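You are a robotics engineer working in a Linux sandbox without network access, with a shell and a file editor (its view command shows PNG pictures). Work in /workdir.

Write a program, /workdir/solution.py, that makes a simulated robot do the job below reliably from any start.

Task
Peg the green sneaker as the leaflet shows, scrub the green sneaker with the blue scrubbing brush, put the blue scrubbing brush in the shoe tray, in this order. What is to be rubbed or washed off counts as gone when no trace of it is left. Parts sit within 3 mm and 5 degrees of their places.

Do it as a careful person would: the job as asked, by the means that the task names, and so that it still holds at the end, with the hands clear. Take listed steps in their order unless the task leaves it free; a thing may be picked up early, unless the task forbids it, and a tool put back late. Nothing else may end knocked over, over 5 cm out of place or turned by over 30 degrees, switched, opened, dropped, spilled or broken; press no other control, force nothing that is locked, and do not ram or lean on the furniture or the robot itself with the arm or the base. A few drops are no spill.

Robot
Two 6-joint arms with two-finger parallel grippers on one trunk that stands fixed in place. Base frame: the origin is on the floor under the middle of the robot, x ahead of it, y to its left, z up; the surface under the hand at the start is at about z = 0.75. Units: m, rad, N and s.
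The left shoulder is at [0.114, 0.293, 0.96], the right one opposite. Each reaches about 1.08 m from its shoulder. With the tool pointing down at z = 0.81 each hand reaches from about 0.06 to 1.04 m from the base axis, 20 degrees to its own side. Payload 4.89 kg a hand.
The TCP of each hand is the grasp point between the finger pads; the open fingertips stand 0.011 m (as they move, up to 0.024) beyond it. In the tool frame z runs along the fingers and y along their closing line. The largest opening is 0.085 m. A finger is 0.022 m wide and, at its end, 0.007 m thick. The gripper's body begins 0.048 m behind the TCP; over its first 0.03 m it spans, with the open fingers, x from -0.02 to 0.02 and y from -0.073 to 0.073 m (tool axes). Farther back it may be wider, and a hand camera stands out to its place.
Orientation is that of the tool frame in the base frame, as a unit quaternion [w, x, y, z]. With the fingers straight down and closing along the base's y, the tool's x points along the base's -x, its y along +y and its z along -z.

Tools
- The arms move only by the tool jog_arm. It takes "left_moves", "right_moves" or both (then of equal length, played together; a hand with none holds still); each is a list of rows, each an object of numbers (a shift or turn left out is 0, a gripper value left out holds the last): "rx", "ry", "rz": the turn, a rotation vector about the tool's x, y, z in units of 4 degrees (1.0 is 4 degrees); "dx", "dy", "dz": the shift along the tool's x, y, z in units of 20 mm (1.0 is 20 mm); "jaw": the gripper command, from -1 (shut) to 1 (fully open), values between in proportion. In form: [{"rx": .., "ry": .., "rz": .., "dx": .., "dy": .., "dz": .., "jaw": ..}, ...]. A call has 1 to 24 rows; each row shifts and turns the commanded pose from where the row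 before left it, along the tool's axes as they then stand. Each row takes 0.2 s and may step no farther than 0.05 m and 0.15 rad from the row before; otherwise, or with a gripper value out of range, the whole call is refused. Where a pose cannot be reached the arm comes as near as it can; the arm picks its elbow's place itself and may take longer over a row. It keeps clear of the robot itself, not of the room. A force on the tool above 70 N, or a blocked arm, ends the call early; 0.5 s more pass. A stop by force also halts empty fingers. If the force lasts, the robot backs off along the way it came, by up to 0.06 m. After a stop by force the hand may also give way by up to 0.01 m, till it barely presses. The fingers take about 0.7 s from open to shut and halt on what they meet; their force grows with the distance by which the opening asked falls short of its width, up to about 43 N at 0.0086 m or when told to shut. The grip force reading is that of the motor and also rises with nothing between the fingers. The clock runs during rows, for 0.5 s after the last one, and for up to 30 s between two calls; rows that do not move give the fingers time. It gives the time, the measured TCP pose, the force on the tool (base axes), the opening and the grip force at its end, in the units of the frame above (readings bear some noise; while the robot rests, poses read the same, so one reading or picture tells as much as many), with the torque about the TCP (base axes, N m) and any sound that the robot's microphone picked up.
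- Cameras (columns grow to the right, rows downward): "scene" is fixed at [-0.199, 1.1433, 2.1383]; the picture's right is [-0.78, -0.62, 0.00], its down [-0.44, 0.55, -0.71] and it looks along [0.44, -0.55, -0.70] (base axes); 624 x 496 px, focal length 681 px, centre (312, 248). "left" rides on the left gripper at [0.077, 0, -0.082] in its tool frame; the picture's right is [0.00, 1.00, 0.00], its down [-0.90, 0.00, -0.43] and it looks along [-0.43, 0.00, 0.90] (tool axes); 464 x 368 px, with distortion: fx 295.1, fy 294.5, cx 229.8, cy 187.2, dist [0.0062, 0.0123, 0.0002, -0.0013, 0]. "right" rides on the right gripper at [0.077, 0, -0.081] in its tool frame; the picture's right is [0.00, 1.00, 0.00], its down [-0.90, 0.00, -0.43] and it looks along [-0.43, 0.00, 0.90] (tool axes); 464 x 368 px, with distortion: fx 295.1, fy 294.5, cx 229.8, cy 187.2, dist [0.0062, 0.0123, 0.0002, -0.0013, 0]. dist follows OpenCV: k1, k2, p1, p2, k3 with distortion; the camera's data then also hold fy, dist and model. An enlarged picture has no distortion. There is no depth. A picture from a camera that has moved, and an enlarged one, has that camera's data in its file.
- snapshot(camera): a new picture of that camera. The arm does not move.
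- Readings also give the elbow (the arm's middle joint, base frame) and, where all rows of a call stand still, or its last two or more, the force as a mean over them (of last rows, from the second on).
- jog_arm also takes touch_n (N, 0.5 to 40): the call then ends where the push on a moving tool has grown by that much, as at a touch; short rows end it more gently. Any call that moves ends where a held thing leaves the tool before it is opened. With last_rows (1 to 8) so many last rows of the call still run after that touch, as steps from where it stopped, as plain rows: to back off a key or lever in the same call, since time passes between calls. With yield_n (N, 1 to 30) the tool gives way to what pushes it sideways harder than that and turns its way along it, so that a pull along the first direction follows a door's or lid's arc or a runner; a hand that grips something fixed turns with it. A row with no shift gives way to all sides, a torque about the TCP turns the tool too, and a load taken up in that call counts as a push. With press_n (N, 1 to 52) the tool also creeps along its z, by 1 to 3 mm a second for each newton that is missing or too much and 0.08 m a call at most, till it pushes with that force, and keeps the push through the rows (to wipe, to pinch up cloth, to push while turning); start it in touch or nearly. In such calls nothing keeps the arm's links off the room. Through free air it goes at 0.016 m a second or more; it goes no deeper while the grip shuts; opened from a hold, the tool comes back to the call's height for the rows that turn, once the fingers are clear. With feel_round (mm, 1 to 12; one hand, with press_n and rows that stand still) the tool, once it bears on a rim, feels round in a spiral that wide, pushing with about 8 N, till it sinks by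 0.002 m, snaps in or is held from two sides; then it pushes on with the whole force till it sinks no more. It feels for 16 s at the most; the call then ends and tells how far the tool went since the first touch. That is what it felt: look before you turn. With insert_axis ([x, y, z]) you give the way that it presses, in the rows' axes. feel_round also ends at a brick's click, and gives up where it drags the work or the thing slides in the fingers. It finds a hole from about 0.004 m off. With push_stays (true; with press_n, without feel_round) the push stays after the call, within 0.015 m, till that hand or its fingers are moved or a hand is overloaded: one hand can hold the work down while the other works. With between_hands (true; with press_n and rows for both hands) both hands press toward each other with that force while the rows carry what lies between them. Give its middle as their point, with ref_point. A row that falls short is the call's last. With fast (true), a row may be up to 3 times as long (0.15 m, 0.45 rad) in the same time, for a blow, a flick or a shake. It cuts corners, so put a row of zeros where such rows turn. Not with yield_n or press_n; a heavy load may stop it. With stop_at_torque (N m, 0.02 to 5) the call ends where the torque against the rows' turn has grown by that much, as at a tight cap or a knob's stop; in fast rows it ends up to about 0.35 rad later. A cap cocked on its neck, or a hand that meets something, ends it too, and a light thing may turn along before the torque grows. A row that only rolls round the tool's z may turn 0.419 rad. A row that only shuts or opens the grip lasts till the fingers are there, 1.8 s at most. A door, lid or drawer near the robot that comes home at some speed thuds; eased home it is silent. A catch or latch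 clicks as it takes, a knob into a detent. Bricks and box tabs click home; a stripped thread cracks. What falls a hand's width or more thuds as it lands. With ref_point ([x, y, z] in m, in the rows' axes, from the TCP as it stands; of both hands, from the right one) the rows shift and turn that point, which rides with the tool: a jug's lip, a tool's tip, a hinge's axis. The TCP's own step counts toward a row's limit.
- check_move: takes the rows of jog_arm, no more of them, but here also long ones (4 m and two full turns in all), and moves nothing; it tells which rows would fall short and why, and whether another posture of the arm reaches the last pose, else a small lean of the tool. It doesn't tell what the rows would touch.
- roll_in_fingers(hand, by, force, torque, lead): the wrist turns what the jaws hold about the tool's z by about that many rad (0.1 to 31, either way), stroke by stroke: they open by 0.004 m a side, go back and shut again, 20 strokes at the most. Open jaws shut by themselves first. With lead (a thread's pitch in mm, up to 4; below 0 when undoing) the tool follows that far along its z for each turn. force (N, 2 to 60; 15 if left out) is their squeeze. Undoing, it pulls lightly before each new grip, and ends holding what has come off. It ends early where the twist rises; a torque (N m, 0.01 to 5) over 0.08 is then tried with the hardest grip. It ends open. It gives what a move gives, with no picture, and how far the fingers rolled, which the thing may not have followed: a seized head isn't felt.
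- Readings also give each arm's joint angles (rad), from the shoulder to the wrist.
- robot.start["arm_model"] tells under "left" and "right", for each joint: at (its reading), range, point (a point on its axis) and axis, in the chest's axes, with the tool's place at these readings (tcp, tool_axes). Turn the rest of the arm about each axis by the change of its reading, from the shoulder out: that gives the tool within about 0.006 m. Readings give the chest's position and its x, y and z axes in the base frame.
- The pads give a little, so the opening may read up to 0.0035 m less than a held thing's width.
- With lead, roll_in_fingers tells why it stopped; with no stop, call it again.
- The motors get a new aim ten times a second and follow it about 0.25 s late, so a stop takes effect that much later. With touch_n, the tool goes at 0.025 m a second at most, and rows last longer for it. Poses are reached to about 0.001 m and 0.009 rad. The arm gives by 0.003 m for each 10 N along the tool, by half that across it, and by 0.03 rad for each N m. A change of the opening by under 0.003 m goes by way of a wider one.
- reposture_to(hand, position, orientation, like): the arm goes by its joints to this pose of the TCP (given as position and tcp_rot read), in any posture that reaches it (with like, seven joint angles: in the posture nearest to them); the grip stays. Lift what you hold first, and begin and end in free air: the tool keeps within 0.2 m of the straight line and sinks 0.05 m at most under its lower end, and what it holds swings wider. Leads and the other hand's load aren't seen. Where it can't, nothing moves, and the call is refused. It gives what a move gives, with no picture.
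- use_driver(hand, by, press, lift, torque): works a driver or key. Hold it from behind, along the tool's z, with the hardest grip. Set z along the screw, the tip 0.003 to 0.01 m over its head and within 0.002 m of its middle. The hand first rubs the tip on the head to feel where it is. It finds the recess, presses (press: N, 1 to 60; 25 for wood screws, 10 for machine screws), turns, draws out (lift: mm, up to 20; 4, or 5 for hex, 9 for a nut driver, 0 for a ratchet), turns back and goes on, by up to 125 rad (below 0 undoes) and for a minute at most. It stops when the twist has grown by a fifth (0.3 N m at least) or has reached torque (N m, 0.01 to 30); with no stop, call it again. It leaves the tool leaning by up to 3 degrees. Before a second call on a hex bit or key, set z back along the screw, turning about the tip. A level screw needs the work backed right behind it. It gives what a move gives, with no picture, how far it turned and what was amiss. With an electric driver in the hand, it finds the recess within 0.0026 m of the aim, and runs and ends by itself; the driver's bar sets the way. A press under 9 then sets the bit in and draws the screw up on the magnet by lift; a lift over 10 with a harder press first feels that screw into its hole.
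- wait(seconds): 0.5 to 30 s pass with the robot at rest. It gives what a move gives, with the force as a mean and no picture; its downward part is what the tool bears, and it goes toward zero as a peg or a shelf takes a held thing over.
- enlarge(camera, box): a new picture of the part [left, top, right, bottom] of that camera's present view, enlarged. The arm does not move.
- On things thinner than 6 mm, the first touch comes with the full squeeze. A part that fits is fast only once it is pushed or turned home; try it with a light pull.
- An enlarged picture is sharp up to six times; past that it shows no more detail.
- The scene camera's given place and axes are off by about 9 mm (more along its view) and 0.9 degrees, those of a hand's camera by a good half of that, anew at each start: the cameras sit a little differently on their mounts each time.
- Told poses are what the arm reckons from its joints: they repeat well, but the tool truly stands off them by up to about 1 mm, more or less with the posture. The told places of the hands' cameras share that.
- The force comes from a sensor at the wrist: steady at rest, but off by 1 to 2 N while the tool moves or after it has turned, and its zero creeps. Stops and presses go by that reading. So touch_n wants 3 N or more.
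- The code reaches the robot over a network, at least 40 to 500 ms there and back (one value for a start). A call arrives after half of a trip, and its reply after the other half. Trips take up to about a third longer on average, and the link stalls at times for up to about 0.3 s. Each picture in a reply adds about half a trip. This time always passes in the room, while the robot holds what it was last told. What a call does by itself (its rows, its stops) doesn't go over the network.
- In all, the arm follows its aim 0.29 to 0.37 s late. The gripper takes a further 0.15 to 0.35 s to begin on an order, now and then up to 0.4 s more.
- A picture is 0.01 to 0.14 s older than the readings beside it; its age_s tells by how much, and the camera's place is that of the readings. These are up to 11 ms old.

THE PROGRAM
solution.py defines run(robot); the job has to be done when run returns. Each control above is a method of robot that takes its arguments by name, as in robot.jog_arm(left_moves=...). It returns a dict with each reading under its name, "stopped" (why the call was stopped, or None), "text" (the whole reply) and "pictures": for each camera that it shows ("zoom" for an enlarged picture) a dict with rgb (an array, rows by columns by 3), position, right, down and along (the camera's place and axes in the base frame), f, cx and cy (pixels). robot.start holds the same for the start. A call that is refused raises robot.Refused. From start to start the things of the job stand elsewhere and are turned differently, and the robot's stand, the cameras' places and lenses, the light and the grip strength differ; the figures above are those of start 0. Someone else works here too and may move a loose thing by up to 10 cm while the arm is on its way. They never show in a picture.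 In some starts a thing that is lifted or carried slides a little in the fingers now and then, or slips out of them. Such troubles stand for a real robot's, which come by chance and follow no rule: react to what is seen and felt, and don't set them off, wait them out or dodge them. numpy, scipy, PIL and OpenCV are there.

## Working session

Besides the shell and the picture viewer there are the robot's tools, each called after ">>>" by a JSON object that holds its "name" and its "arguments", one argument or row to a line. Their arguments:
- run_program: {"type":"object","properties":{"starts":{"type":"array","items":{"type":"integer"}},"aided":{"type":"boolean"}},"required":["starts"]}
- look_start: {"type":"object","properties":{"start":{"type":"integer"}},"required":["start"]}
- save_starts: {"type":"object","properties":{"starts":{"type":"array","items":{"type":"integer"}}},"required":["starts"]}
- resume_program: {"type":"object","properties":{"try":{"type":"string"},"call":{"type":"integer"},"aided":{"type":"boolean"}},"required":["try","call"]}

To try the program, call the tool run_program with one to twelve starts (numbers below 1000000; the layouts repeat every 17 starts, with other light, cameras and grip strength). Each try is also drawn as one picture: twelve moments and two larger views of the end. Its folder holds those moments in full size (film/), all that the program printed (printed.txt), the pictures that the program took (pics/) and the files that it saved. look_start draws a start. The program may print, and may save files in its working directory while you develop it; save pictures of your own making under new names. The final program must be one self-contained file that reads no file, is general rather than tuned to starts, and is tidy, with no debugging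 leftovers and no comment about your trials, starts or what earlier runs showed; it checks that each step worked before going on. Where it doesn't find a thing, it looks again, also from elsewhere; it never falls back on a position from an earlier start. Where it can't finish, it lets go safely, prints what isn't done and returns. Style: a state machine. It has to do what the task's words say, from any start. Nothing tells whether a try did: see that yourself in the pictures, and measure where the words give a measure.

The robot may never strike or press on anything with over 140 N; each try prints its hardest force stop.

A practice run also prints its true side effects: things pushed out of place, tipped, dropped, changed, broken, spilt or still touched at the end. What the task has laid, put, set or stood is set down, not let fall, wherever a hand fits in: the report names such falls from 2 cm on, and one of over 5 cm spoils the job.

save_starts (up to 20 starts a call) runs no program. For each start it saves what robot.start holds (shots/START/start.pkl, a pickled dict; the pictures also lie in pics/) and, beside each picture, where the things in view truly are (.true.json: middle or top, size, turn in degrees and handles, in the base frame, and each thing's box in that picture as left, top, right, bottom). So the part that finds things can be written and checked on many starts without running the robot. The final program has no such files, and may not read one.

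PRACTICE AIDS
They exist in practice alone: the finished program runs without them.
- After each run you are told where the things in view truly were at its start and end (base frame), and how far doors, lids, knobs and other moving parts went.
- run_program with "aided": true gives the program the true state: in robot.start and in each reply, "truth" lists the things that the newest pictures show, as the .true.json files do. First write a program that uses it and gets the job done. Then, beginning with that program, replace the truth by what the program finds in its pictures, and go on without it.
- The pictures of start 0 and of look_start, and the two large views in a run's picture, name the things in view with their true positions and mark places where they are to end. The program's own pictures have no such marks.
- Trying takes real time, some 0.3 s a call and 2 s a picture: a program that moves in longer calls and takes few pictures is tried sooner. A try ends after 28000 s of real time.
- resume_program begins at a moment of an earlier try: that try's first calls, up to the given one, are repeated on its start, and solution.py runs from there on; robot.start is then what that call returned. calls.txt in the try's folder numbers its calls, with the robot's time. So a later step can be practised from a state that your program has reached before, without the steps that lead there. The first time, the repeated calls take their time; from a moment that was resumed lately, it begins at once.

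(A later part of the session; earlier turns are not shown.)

>>> {"name": "run_program", "arguments": {
  "starts": [77,78,79,80,81,82,83,84],
  "aided": true
}}

```text
start 77: the program ran to its end; ended at 572 s after 328 calls; force stops 0; side effects: none; picture: runs/042_start77/film.png
truly, at the start (base frame, m): scrubbing cradle middle [0.551, 0.167, 0.779], turned -90.0 degrees; rest bar middle [0.727, 0.246, 0.763], turned -176.0 degrees; rest bar middle [0.795, 0.27, 0.763], turned 1.0 degrees; holding peg middle [0.847, 0.336, 0.802], turned -89.0 degrees; holding peg middle [0.847, 0.271, 0.802], turned -89.0 degrees; holding peg middle [0.848, 0.206, 0.802], turned -89.0 degrees; green sneaker middle [0.593, 0.52, 0.804], turned -1.0 degrees; blue scrubbing brush middle [0.539, -0.353, 0.765], turned -111.0 degrees; new stud middle [0.528, 0.673, 0.776], turned -90.0 degrees; shoe tray middle [0.593, 0.519, 0.756], turned -91.0 degrees; new stud middle [0.582, 0.673, 0.776], turned -90.0 degrees; new stud middle [0.528, 0.727, 0.776], turned -90.0 degrees; stud block middle [0.555, 0.7, 0.759], turned -90.0 degrees; new stud middle [0.582, 0.727, 0.776], turned -90.0 degrees; worn stud middle [0.593, 0.863, 0.91], turned -90.0 degrees
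truly, at the end (base frame, m): scrubbing cradle middle [0.551, 0.167, 0.779], turned -90.0 degrees; rest bar middle [0.551, 0.116, 0.763], turned -90.0 degrees; rest bar middle [0.551, 0.266, 0.763], turned 90.0 degrees; holding peg middle [0.497, 0.003, 0.8], turned -3.0 degrees; holding peg middle [0.595, 0.162, 0.801], turned 52.0 degrees; holding peg middle [0.528, 0.329, 0.8], turned -171.0 degrees; green sneaker middle [0.548, 0.167, 0.822], turned -90.0 degrees; blue scrubbing brush middle [0.589, 0.52, 0.767], turned 179.0 degrees; new stud middle [0.528, 0.673, 0.776], turned -90.0 degrees; shoe tray middle [0.592, 0.521, 0.756], turned -91.0 degrees; new stud middle [0.528, 0.727, 0.776], turned -90.0 degrees; stud block middle [0.555, 0.7, 0.759], turned -90.0 degrees; worn stud middle [0.593, 0.863, 0.91], turned -90.0 degrees
truly, parts that move: soap pump slides from 0 (shut) to 10 (open) mm: -0 at the start, -0 to -0 on the way, -0 at the end; white cleaner spray button slides from 0 (shut) to 4 (open) mm: -0 at the start, -0 to -0 on the way, -0 at the end
Setback in set_bar: the left hand lost what it held
The job is done.

start 78: the program ran to its end; ended at 555 s after 300 calls; force stops 0; side effects: none; picture: runs/042_start78/film.png
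truly, at the start (base frame, m): scrubbing cradle middle [0.665, 0.015, 0.779], turned -90.0 degrees; rest bar middle [0.83, 0.124, 0.763], turned 0.0 degrees; rest bar middle [0.884, 0.124, 0.763], turned 0.0 degrees; holding peg middle [0.936, 0.189, 0.802], turned -90.0 degrees; holding peg middle [0.936, 0.124, 0.802], turned -90.0 degrees; holding peg middle [0.936, 0.059, 0.802], turned -90.0 degrees; green sneaker middle [0.71, 0.346, 0.804], turned 0.0 degrees; blue scrubbing brush middle [0.615, -0.48, 0.765], turned -100.0 degrees; right red sneaker middle [0.785, -0.347, 0.801], turned -41.0 degrees; brass wire brush middle [0.822, -0.251, 0.76], turned -83.0 degrees; black-bristled shoe brush middle [0.831, -0.081, 0.768], turned -108.0 degrees; black detail brush middle [0.845, -0.274, 0.76], turned -85.0 degrees; new stud middle [0.628, 0.523, 0.776], turned -90.0 degrees; shoe tray middle [0.71, 0.345, 0.756], turned -90.0 degrees; new stud middle [0.682, 0.523, 0.776], turned -90.0 degrees; new stud middle [0.628, 0.577, 0.776], turned -90.0 degrees
truly, at the end (base frame, m): scrubbing cradle middle [0.663, 0.016, 0.779], turned -90.0 degrees; rest bar middle [0.664, -0.035, 0.763], turned 90.0 degrees; rest bar middle [0.663, 0.116, 0.763], turned 91.0 degrees; holding peg middle [0.708, 0.012, 0.801], turned 48.0 degrees; holding peg middle [0.61, -0.149, 0.8], turned 13.0 degrees; holding peg middle [0.64, 0.179, 0.8], turned -165.0 degrees; green sneaker middle [0.66, 0.015, 0.822], turned -90.0 degrees; blue scrubbing brush middle [0.708, 0.345, 0.767], turned 180.0 degrees; shoe tray top [0.709, 0.346, 0.754], turned -90.0 degrees; right red sneaker middle [0.785, -0.347, 0.801], turned -41.0 degrees; brass wire brush middle [0.822, -0.251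, 0.76], turned -83.0 degrees; black-bristled shoe brush middle [0.831, -0.081, 0.768], turned -108.0 degrees; black detail brush middle [0.845, -0.274, 0.76], turned -85.0 degrees; new stud middle [0.628, 0.523, 0.776], turned -90.0 degrees; shoe tray middle [0.709, 0.346, 0.756], turned -90.0 degrees; new stud middle [0.682, 0.523, 0.776], turned -90.0 degrees
truly, parts that move: soap pump slides from 0 (shut) to 10 (open) mm: -0 at the start, -0 to -0 on the way, -0 at the end; white cleaner spray button slides from 0 (shut) to 4 (open) mm: -0 at the start, -0 to -0 on the way, -0 at the end
The job is done.

start 79: the program ran to its end; ended at 574 s after 314 calls; force stops 0; side effects: none; picture: runs/042_start79/film.png
truly, at the start (base frame, m): scrubbing cradle middle [0.588, 0.075, 0.779], turned -90.0 degrees; rest bar middle [0.769, 0.173, 0.763], turned -3.0 degrees; rest bar middle [0.823, 0.17, 0.763], turned -3.0 degrees; holding peg middle [0.878, 0.231, 0.802], turned -93.0 degrees; holding peg middle [0.875, 0.167, 0.802], turned -93.0 degrees; holding peg middle [0.871, 0.102, 0.802], turned -93.0 degrees; green sneaker middle [0.652, 0.401, 0.804], turned 180.0 degrees; blue scrubbing brush middle [0.594, -0.424, 0.765], turned -86.0 degrees; new stud middle [0.578, 0.573, 0.776], turned -90.0 degrees; black-bristled shoe brush middle [0.781, -0.031, 0.768], turned -108.0 degrees; new stud middle [0.632, 0.573, 0.776], turned -90.0 degrees; shoe tray middle [0.651, 0.402, 0.756], turned 90.0 degrees; new stud middle [0.578, 0.627, 0.776], turned -90.0 degrees; stud block middle [0.605, 0.6, 0.759], turned -90.0 degrees; brass wire brush middle [0.772, -0.201, 0.76], turned -83.0 degrees; new stud middle [0.632, 0.627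, 0.776], turned -90.0 degrees
truly, at the end (base frame, m): scrubbing cradle middle [0.588, 0.075, 0.779], turned -90.0 degrees; rest bar middle [0.587, 0.024, 0.763], turned 90.0 degrees; rest bar middle [0.588, 0.174, 0.763], turned 90.0 degrees; holding peg middle [0.632, 0.07, 0.801], turned 41.0 degrees; holding peg middle [0.533, -0.089, 0.8], turned 7.0 degrees; holding peg middle [0.566, 0.237, 0.8], turned -169.0 degrees; green sneaker middle [0.585, 0.075, 0.822], turned -91.0 degrees; blue scrubbing brush middle [0.648, 0.397, 0.767], turned -180.0 degrees; shoe tray top [0.652, 0.401, 0.754], turned 90.0 degrees; new stud middle [0.578, 0.573, 0.776], turned -90.0 degrees; black-bristled shoe brush middle [0.781, -0.031, 0.768], turned -108.0 degrees; new stud middle [0.632, 0.573, 0.776], turned -90.0 degrees; shoe tray middle [0.652, 0.401, 0.756], turned 90.0 degrees; new stud middle [0.578, 0.627, 0.776], turned -90.0 degrees; stud block middle [0.605, 0.6, 0.759], turned -90.0 degrees; new stud middle [0.632, 0.627, 0.776], turned -90.0 degrees
truly, parts that move: white cleaner spray button slides from 0 (shut) to 4 (open) mm: -0 at the start, -0 to -0 on the way, -0 at the end; soap pump slides from 0 (shut) to 10 (open) mm: -0 at the start, -0 to -0 on the way, -0 at the end
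The job is done.

start 80: the program ran to its end; ended at 534 s after 312 calls; force stops 0; side effects: none; picture: runs/042_start80/film.png
truly, at the start (base frame, m): scrubbing cradle middle [0.557, 0.119, 0.779], turned -88.0 degrees; rest bar middle [0.731, 0.22, 0.763], turned 0.0 degrees; rest bar middle [0.785, 0.22, 0.763], turned 0.0 degrees; holding peg middle [0.837, 0.285, 0.802], turned -90.0 degrees; holding peg middle [0.837, 0.22, 0.802], turned -90.0 degrees; holding peg middle [0.837, 0.155, 0.802], turned -90.0 degrees; green sneaker middle [0.604, 0.448, 0.804], turned 2.0 degrees; blue scrubbing brush middle [0.537, -0.401, 0.765], turned -108.0 degrees; black-bristled shoe brush middle [0.731, 0.019, 0.768], turned -108.0 degrees; brass wire brush middle [0.722, -0.151, 0.76], turned -83.0 degrees; right red sneaker middle [0.685, -0.247, 0.801], turned -41.0 degrees; black detail brush middle [0.745, -0.174, 0.76], turned -85.0 degrees; new stud middle [0.528, 0.623, 0.776], turned -90.0 degrees; new stud middle [0.582, 0.623, 0.776], turned -90.0 degrees; worn stud middle [0.543, 0.813, 0.91], turned -90.0 degrees; shoe tray middle [0.604, 0.447, 0.756], turned -88.0 degrees
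truly, at the end (base frame, m): scrubbing cradle middle [0.557, 0.119, 0.779], turned -88.0 degrees; rest bar middle [0.559, 0.069, 0.763], turned 92.0 degrees; rest bar middle [0.553, 0.219, 0.763], turned 92.0 degrees; holding peg middle [0.602, 0.116, 0.801], turned 43.0 degrees; holding peg middle [0.508, -0.046, 0.8], turned 8.0 degrees; holding peg middle [0.529, 0.282, 0.8], turned -167.0 degrees; green sneaker middle [0.554, 0.12, 0.822], turned -89.0 degrees; blue scrubbing brush middle [0.6, 0.447, 0.767], turned -178.0 degrees; shoe tray top [0.603, 0.449, 0.754], turned -88.0 degrees; black-bristled shoe brush middle [0.731, 0.019, 0.768], turned -108.0 degrees; brass wire brush middle [0.722, -0.151, 0.76], turned -83.0 degrees; right red sneaker middle [0.685, -0.247, 0.801], turned -41.0 degrees; black detail brush middle [0.745, -0.174, 0.76], turned -85.0 degrees; new stud middle [0.528, 0.623, 0.776], turned -90.0 degrees; new stud middle [0.582, 0.623, 0.776], turned -90.0 degrees; worn stud middle [0.543, 0.813, 0.91], turned -90.0 degrees
truly, parts that move: soap pump slides from 0 (shut) to 10 (open) mm: -0 at the start, -0 to -0 on the way, -0 at the end; white cleaner spray button slides from 0 (shut) to 4 (open) mm: -0 at the start, -0 to -0 on the way, -0 at the end
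The job is done.

start 81: the program ran to its end; ended at 639 s after 352 calls; force stops 0; side effects: none; picture: runs/042_start81/film.png
truly, at the start (base frame, m): scrubbing cradle middle [0.615, 0.015, 0.779], turned -90.0 degrees; rest bar middle [0.777, 0.121, 0.763], turned -3.0 degrees; rest bar middle [0.831, 0.118, 0.763], turned -3.0 degrees; holding peg middle [0.886, 0.181, 0.802], turned -93.0 degrees; holding peg middle [0.883, 0.116, 0.802], turned -93.0 degrees; holding peg middle [0.88, 0.051, 0.802], turned -93.0 degrees; green sneaker middle [0.652, 0.368, 0.804], turned 1.0 degrees; blue scrubbing brush middle [0.573, -0.48, 0.765], turned -109.0 degrees; new stud middle [0.632, 0.523, 0.776], turned -90.0 degrees; new stud middle [0.578, 0.523, 0.776], turned -90.0 degrees; new stud middle [0.632, 0.577, 0.776], turned -90.0 degrees; new stud middle [0.578, 0.577, 0.776], turned -90.0 degrees; stud block middle [0.605, 0.55, 0.759], turned -90.0 degrees; shoe tray middle [0.653, 0.367, 0.756], turned -89.0 degrees; rugby boot middle [0.619, 0.792, 0.859], turned -90.0 degrees; beige rag middle [0.893, 0.491, 0.764], its own corners [[0.9, 0.516, 0.753], [1.027, 0.497, 0.764], [0.846, 0.352, 0.764], [0.791, 0.575, 0.756]], 60% lying open
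truly, at the end (base frame, m): scrubbing cradle middle [0.615, 0.015, 0.779], turned -90.0 degrees; rest bar middle [0.615, -0.036, 0.763], turned 90.0 degrees; rest bar middle [0.615, 0.114, 0.763], turned 90.0 degrees; holding peg middle [0.66, 0.011, 0.801], turned 46.0 degrees; holding peg middle [0.561, -0.149, 0.8], turned 11.0 degrees; holding peg middle [0.592, 0.178, 0.8], turned -165.0 degrees; green sneaker middle [0.613, 0.014, 0.822], turned -91.0 degrees; blue scrubbing brush middle [0.639, 0.366, 0.767], turned -178.0 degrees; shoe tray top [0.652, 0.369, 0.754], turned -89.0 degrees; new stud middle [0.632, 0.523, 0.776], turned -90.0 degrees; new stud middle [0.632, 0.577, 0.776], turned -90.0 degrees; stud block middle [0.605, 0.55, 0.759], turned -90.0 degrees; shoe tray middle [0.652, 0.369, 0.756], turned -89.0 degrees; rugby boot middle [0.619, 0.792, 0.859], turned -90.0 degrees; beige rag middle [0.893, 0.491, 0.764], its own corners [[0.9, 0.516, 0.753], [1.027, 0.497, 0.764], [0.845, 0.353, 0.766], [0.791, 0.576, 0.756]], 60% lying open; iron boot jack middle [0.62, 0.81, 0.82], turned -90.0 degrees
truly, parts that move: soap pump slides from 0 (shut) to 10 (open) mm: -0 at the start, -0 to -0 on the way, -0 at the end; white cleaner spray button slides from 0 (shut) to 4 (open) mm: -0 at the start, -0 to -0 on the way, -0 at the end
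Setback in set_bar: the left hand lost what it held
Setback in retrieve_bar: the left hand can't get where it has to
The job is done.

start 82: the program ran to its end; ended at 519 s after 296 calls; force stops 0; side effects: none; picture: runs/042_start82/film.png
truly, at the start (base frame, m): scrubbing cradle middle [0.592, 0.016, 0.779], turned -90.0 degrees; rest bar middle [0.754, 0.121, 0.763], turned -1.0 degrees; rest bar middle [0.808, 0.12, 0.763], turned -1.0 degrees; holding peg middle [0.86, 0.184, 0.802], turned -91.0 degrees; holding peg middle [0.86, 0.119, 0.802], turned -91.0 degrees; holding peg middle [0.859, 0.054, 0.802], turned -91.0 degrees; green sneaker middle [0.655, 0.354, 0.804], turned -2.0 degrees; blue scrubbing brush middle [0.589, -0.503, 0.765], turned -111.0 degrees; new stud middle [0.578, 0.523, 0.776], turned -90.0 degrees; shoe tray middle [0.655, 0.354, 0.756], turned -92.0 degrees
truly, at the end (base frame, m): scrubbing cradle middle [0.592, 0.016, 0.779], turned -90.0 degrees; rest bar middle [0.591, -0.035, 0.763], turned 89.0 degrees; rest bar middle [0.592, 0.115, 0.763], turned 90.0 degrees; holding peg middle [0.637, 0.011, 0.801], turned 48.0 degrees; holding peg middle [0.536, -0.148, 0.8], turned 12.0 degrees; holding peg middle [0.57, 0.179, 0.8], turned -163.0 degrees; green sneaker middle [0.588, 0.016, 0.822], turned -92.0 degrees; blue scrubbing brush middle [0.65, 0.354, 0.767], turned 178.0 degrees; shoe tray top [0.654, 0.355, 0.754], turned -92.0 degrees; new stud middle [0.578, 0.523, 0.776], turned -90.0 degrees; shoe tray middle [0.654, 0.355, 0.756], turned -92.0 degrees
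truly, parts that move: soap pump slides from 0 (shut) to 10 (open) mm: -0 at the start, -0 to -0 on the way, -0 at the end; white cleaner spray button slides from 0 (shut) to 4 (open) mm: -0 at the start, -0 to -0 on the way, -0 at the end
The job is done.

start 83: the program ran to its end; ended at 513 s after 297 calls; force stops 0; side effects: none; picture: runs/042_start83/film.png
truly, at the start (base frame, m): scrubbing cradle middle [0.665, 0.165, 0.779], turned -90.0 degrees; rest bar middle [0.83, 0.272, 0.763], turned -3.0 degrees; rest bar middle [0.884, 0.27, 0.763], turned -3.0 degrees; holding peg middle [0.939, 0.333, 0.802], turned -93.0 degrees; holding peg middle [0.936, 0.268, 0.802], turned -93.0 degrees; holding peg middle [0.933, 0.203, 0.802], turned -93.0 degrees; green sneaker middle [0.71, 0.504, 0.804], turned 0.0 degrees; blue scrubbing brush middle [0.569, -0.286, 0.765], turned 91.0 degrees; right red sneaker middle [0.785, -0.197, 0.801], turned -41.0 degrees; new stud middle [0.628, 0.673, 0.776], turned -90.0 degrees; black-bristled shoe brush middle [0.831, 0.069, 0.768], turned -108.0 degrees; brass wire brush middle [0.822, -0.101, 0.76], turned -83.0 degrees; new stud middle [0.682, 0.673, 0.776], turned -90.0 degrees; shoe tray middle [0.711, 0.503, 0.756], turned -90.0 degrees; new stud middle [0.628, 0.727, 0.776], turned -90.0 degrees
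truly, at the end (base frame, m): scrubbing cradle middle [0.665, 0.165, 0.779], turned -90.0 degrees; rest bar middle [0.665, 0.114, 0.763], turned 90.0 degrees; rest bar middle [0.665, 0.264, 0.763], turned 90.0 degrees; holding peg middle [0.642, 0.328, 0.8], turned 175.0 degrees; holding peg middle [0.71, 0.161, 0.801], turned 39.0 degrees; holding peg middle [0.61, 0.001, 0.8], turned 4.0 degrees; green sneaker middle [0.661, 0.166, 0.822], turned -91.0 degrees; blue scrubbing brush middle [0.708, 0.503, 0.767], turned -179.0 degrees; shoe tray top [0.71, 0.505, 0.754], turned -89.0 degrees; right red sneaker middle [0.785, -0.197, 0.801], turned -41.0 degrees; new stud middle [0.628, 0.673, 0.776], turned -90.0 degrees; black-bristled shoe brush middle [0.831, 0.069, 0.768], turned -108.0 degrees; brass wire brush middle [0.822, -0.101, 0.76], turned -83.0 degrees; new stud middle [0.682, 0.673, 0.776], turned -90.0 degrees; shoe tray middle [0.71, 0.505, 0.756], turned -89.0 degrees; new stud middle [0.628, 0.727, 0.776], turned -90.0 degrees
truly, parts that move: soap pump slides from 0 (shut) to 10 (open) mm: -0 at the start, -0 to -0 on the way, -0 at the end; white cleaner spray button slides from 0 (shut) to 4 (open) mm: -0 at the start, -0 to -0 on the way, -0 at the end
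The job is done.

start 84: the program ran to its end; ended at 519 s after 298 calls; force stops 0; side effects: none; picture: runs/042_start84/film.png
truly, at the start (base frame, m): scrubbing cradle middle [0.614, 0.117, 0.779], turned -90.0 degrees; rest bar middle [0.765, 0.22, 0.763], turned -1.0 degrees; rest bar middle [0.819, 0.219, 0.763], turned -1.0 degrees; holding peg middle [0.871, 0.284, 0.802], turned -91.0 degrees; holding peg middle [0.871, 0.219, 0.802], turned -91.0 degrees; holding peg middle [0.87, 0.154, 0.802], turned -91.0 degrees; green sneaker middle [0.653, 0.453, 0.804], turned -2.0 degrees; blue scrubbing brush middle [0.571, -0.398, 0.765], turned -109.0 degrees; worn stud middle [0.593, 0.813, 0.91], turned -90.0 degrees; worn stud middle [0.643, 0.813, 0.91], turned -90.0 degrees; worn stud middle [0.592, 0.869, 0.91], turned -90.0 degrees; new stud middle [0.578, 0.623, 0.776], turned -90.0 degrees; worn stud middle [0.648, 0.869, 0.91], turned -90.0 degrees; new stud middle [0.578, 0.677, 0.776], turned -90.0 degrees; new stud middle [0.632, 0.623, 0.776], turned -90.0 degrees; new stud middle [0.632, 0.677, 0.776], turned -90.0 degrees
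truly, at the end (base frame, m): scrubbing cradle middle [0.614, 0.117, 0.779], turned -90.0 degrees; rest bar middle [0.614, 0.066, 0.763], turned 89.0 degrees; rest bar middle [0.614, 0.217, 0.763], turned 90.0 degrees; holding peg middle [0.659, 0.113, 0.801], turned 40.0 degrees; holding peg middle [0.558, -0.047, 0.8], turned 9.0 degrees; holding peg middle [0.592, 0.28, 0.8], turned -170.0 degrees; green sneaker middle [0.612, 0.118, 0.822], turned -91.0 degrees; blue scrubbing brush middle [0.649, 0.452, 0.767], turned 179.0 degrees; shoe tray top [0.652, 0.454, 0.754], turned -92.0 degrees; stud block middle [0.605, 0.65, 0.759], turned -90.0 degrees; shoe tray middle [0.652, 0.454, 0.756], turned -92.0 degrees
truly, parts that move: soap pump slides from 0 (shut) to 10 (open) mm: -0 at the start, -0 to -0 on the way, -0 at the end; white cleaner spray button slides from 0 (shut) to 4 (open) mm: -0 at the start, -0 to -0 on the way, -0 at the end
The job is done.
```

```bash
cd /workdir/dev; ./sm 042; python drift.py 042; python dm.py 042
```

```text
042_start77: 21:take_bar [31  SETBACK the left hand lost what it held] 36:retrieve_bar 49:take_bar 68:take_bar 80:take_bar 103:take_sneaker 109:lay_sneaker 127:take_peg 152:take_peg 177:take_peg 202:take_brush 222:hand_over 236:scrub 302:inspect 314:stow t=571.8 
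    {'forefoot': 0.627, 'side': 0.172, 'heel': 0.363, 'groove': 0.46, 'collar': 0.226}  [-0.2 -3.1 22.  -0.1  0.  -0.4]
     125c:+1,-0,+0 258s:-0,-0,+0 ... 276s:-1,-0,+0 297s:-0,-0,+0
     slid 238:BRUSH_DOWN[-3,-1,-8,0,6,-1] 297:BRUSH_DOWN[2,0,8,0,-5,0]
042_start78: 19:take_bar 38:take_bar 50:take_bar 72:take_sneaker 78:lay_sneaker 96:take_peg 123:take_peg 149:take_peg 174:take_brush 194:hand_over 208:scrub 274:inspect 286:stow t=555.2 
    {'forefoot': 0.568, 'side': 0.213, 'heel': 0.406, 'groove': 0.52, 'collar': 0.277}  [ 1.  -3.6 22.  -0.1  0.2 -0.7]
     94c:+1,-0,+0 218s:+2,-0,+0 ... 261s:-0,-0,+0 269s:+1,-0,+0
     slid 269:BRUSH_DOWN[2,0,11,0,-7,0] 288:BRUSH_DOWN[-2,0,-7,0,4,0]
042_start79: 19:take_bar 38:take_bar 50:take_bar 71:take_sneaker 77:lay_sneaker 97:take_sneaker 103:lay_sneaker 113:take_peg 138:take_peg 163:take_peg 188:take_brush 208:hand_over 222:scrub 288:inspect 300:stow t=574.0 
    {'forefoot': 0.499, 'side': 0.304, 'heel': 0.399, 'groove': 0.481, 'collar': 0.283}  [-0.6 -3.1 21.8 -0.2 -0.1 -0.9]
     97c:+1,+1,+0 111c:-0,-0,+0 ... 262s:-1,-0,-1 290i:-0,-0,-1
     slid 283:BRUSH_DOWN[2,0,6,0,-4,0]
042_start80: 21:take_bar 40:take_bar 52:take_bar 74:take_sneaker 80:lay_sneaker 96:take_sneaker 102:lay_sneaker 112:take_peg 136:take_peg 161:take_peg 186:take_brush 206:hand_over 220:scrub 286:inspect 298:stow t=534.2 
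    {'forefoot': 0.738, 'side': 0.498, 'heel': 0.499, 'groove': 0.53, 'collar': 0.329}  [-0.  -3.2 21.4 -0.2  0.1 -0.8]
     96c:-1,+2,+0 110c:-0,-0,-1 ... 260s:-1,-1,-1 288i:-1,-0,-1
     slid 281:BRUSH_DOWN[2,0,6,0,-4,0]
042_start81: 19:take_bar [29  SETBACK the left hand lost what it held] 34:retrieve_bar [42  SETBACK the left hand can't get where it has to] 48:retrieve_bar 61:take_bar 80:take_bar 92:take_bar 113:take_sneaker 119:lay_sneaker 135:take_sneaker 141:lay_sneaker 151:take_peg 176:take_peg 201:take_peg 226:take_brush 246:hand_over 260:scrub 326:inspect 338:stow t=639.1 
    {'forefoot': 0.83, 'side': 0.265, 'heel': 0.382, 'groove': 0.42, 'collar': 0.254}  [ 0.8 -2.6 21.4 -0.3  0.1 -0.6]
     135c:-3,-0,-1 149c:+1,+1,+0 ... 321s:-0,+1,+0 328i:+1,+1,-1
     slid 127:SNEAKER[35,3,-20,-1,-23,-4] 129:SNEAKER[10,1,-9,0,-8,-1] 300:BRUSH_DOWN[-2,0,-6,0,4,0]
042_start82: 19:take_bar 38:take_bar 50:take_bar 71:take_sneaker 77:lay_sneaker 95:take_peg 120:take_peg 145:take_peg 170:take_brush 190:hand_over 204:scrub 270:inspect 282:stow t=518.8 
    {'forefoot': 0.638, 'side': 0.427, 'heel': 0.384, 'groove': 0.563, 'collar': 0.37}  [ 0.3 -4.1 21.5 -0.3  0.  -1.5]
     93c:+1,-1,-1 232s:-0,-1,-1 ... 265s:-0,-1,-1 272i:-0,-1,-2
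     slid 265:BRUSH_DOWN[3,0,11,0,-7,0] 284:BRUSH_DOWN[-3,0,-9,0,6,0]
042_start83: 19:take_bar 38:take_bar 50:take_bar 71:take_sneaker 77:lay_sneaker 95:take_peg 120:take_peg 146:take_peg 171:take_brush 191:hand_over 205:scrub 271:inspect 283:stow t=513.1 
    {'forefoot': 0.595, 'side': 0.152, 'heel': 0.358, 'groove': 0.475, 'collar': 0.258}  [-1.6 -4.3 21.7 -0.1  0.1 -0.8]
     93c:-1,-0,+0 215s:-0,-0,+0 ... 245s:-2,-1,-1 273i:-1,-1,-1
     slid 266:BRUSH_DOWN[5,0,18,0,-11,0] 285:BRUSH_DOWN[-6,0,-13,0,9,0]
042_start84: 19:take_bar 38:take_bar 50:take_bar 72:take_sneaker 78:lay_sneaker 96:take_peg 121:take_peg 147:take_peg 172:take_brush 192:hand_over 206:scrub 272:inspect 284:stow t=519.3 
    {'forefoot': 0.457, 'side': 0.282, 'heel': 0.356, 'groove': 0.555, 'collar': 0.284}  [-0.8 -2.9 21.7 -0.1  0.  -0.5]
     94c:-0,+1,+0 216s:+1,+1,+0 ... 222s:-0,+1,+0 240s:-1,+1,-1
start77 u +1 +1 +1 -0 -0 -0 -1 -1 -1 -0 -0 | v -0 -0 -0 -0 -0 -0 -0 -0 -0 -0 -0 | yaw +0 +0 +0 +0 +0 +0 +0 +0 +0 +0 +0
start78 u +1 +2 +1 +1 +1 +1 -0 -0 -0 +1 +1 | v -0 -0 -0 -0 -0 -0 +1 +1 -0 -0 -0 | yaw +0 +0 +0 +0 +0 +0 +0 +0 +0 +0 +0
start79 u -0 +1 +1 -0 -0 -0 -1 -1 -1 -1 -0 | v -0 -0 -0 -0 -0 -0 -0 -0 -0 -0 -0 | yaw +0 +0 -1 -1 -1 -1 -1 -1 -1 -1 -1
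start80 u -0 +1 -0 -0 -0 -0 -1 -1 -1 -1 -1 | v -0 -0 -0 -0 -0 -0 -1 -1 -1 -1 -0 | yaw -1 +0 -1 -1 -1 -1 -1 -1 -1 -1 -1
start81 u +1 +2 +1 +1 +1 -0 -0 -0 -0 -0 +1 | v +1 +1 +1 +1 +1 +1 +1 +1 +1 +1 +1 | yaw +0 +0 +0 +0 +0 +0 +0 -1 -1 +0 -1
start82 u +1 +1 +1 +1 -0 -0 -1 -1 -1 -0 -0 | v -1 -1 -1 -1 -1 -1 -1 -1 -1 -1 -1 | yaw -1 -1 -1 -1 -1 -1 -1 -1 -1 -1 -2
start83 u -1 -0 -1 -1 -1 -2 -2 -2 -2 -2 -1 | v -0 -0 -0 -0 -0 -0 -1 -1 -1 -1 -1 | yaw +0 +0 +0 +0 +0 +0 -1 -1 -1 -1 -1
start84 u -0 +1 -0 -0 -0 -1 -1 -1 -1 -1 -1 | v +1 +1 +1 +1 +1 +1 +1 +1 +1 +1 +1 | yaw +0 +0 +0 +0 +0 -1 -1 -1 -1 -1 -1
u [ 0.   0.7  0.1 -0.1 -0.2 -0.6 -1.3 -1.3 -1.3 -0.9 -0.5]
v [ 0.  -0.   0.   0.   0.   0.  -0.1 -0.1 -0.2 -0.2 -0.1]
y [ 0.   0.1 -0.1 -0.1 -0.1 -0.2 -0.4 -0.5 -0.5 -0.4 -0.6]
042_start77 302 max 0.215 at (-29,33) px>0.03: 300
042_start78 274 max 0.254 at (-43,41) px>0.03: 986
042_start79 288 max 0.142 at (-27,25) px>0.03: 412
042_start80 286 max 0.249 at (-51,56) px>0.03: 525
042_start81 326 max 0.162 at (-38,49) px>0.03: 312
042_start82 270 max 0.156 at (-29,26) px>0.03: 404
042_start83 271 max 0.195 at (-53,56) px>0.03: 561
042_start84 272 max 0.274 at (-52,54) px>0.03: 1548
```

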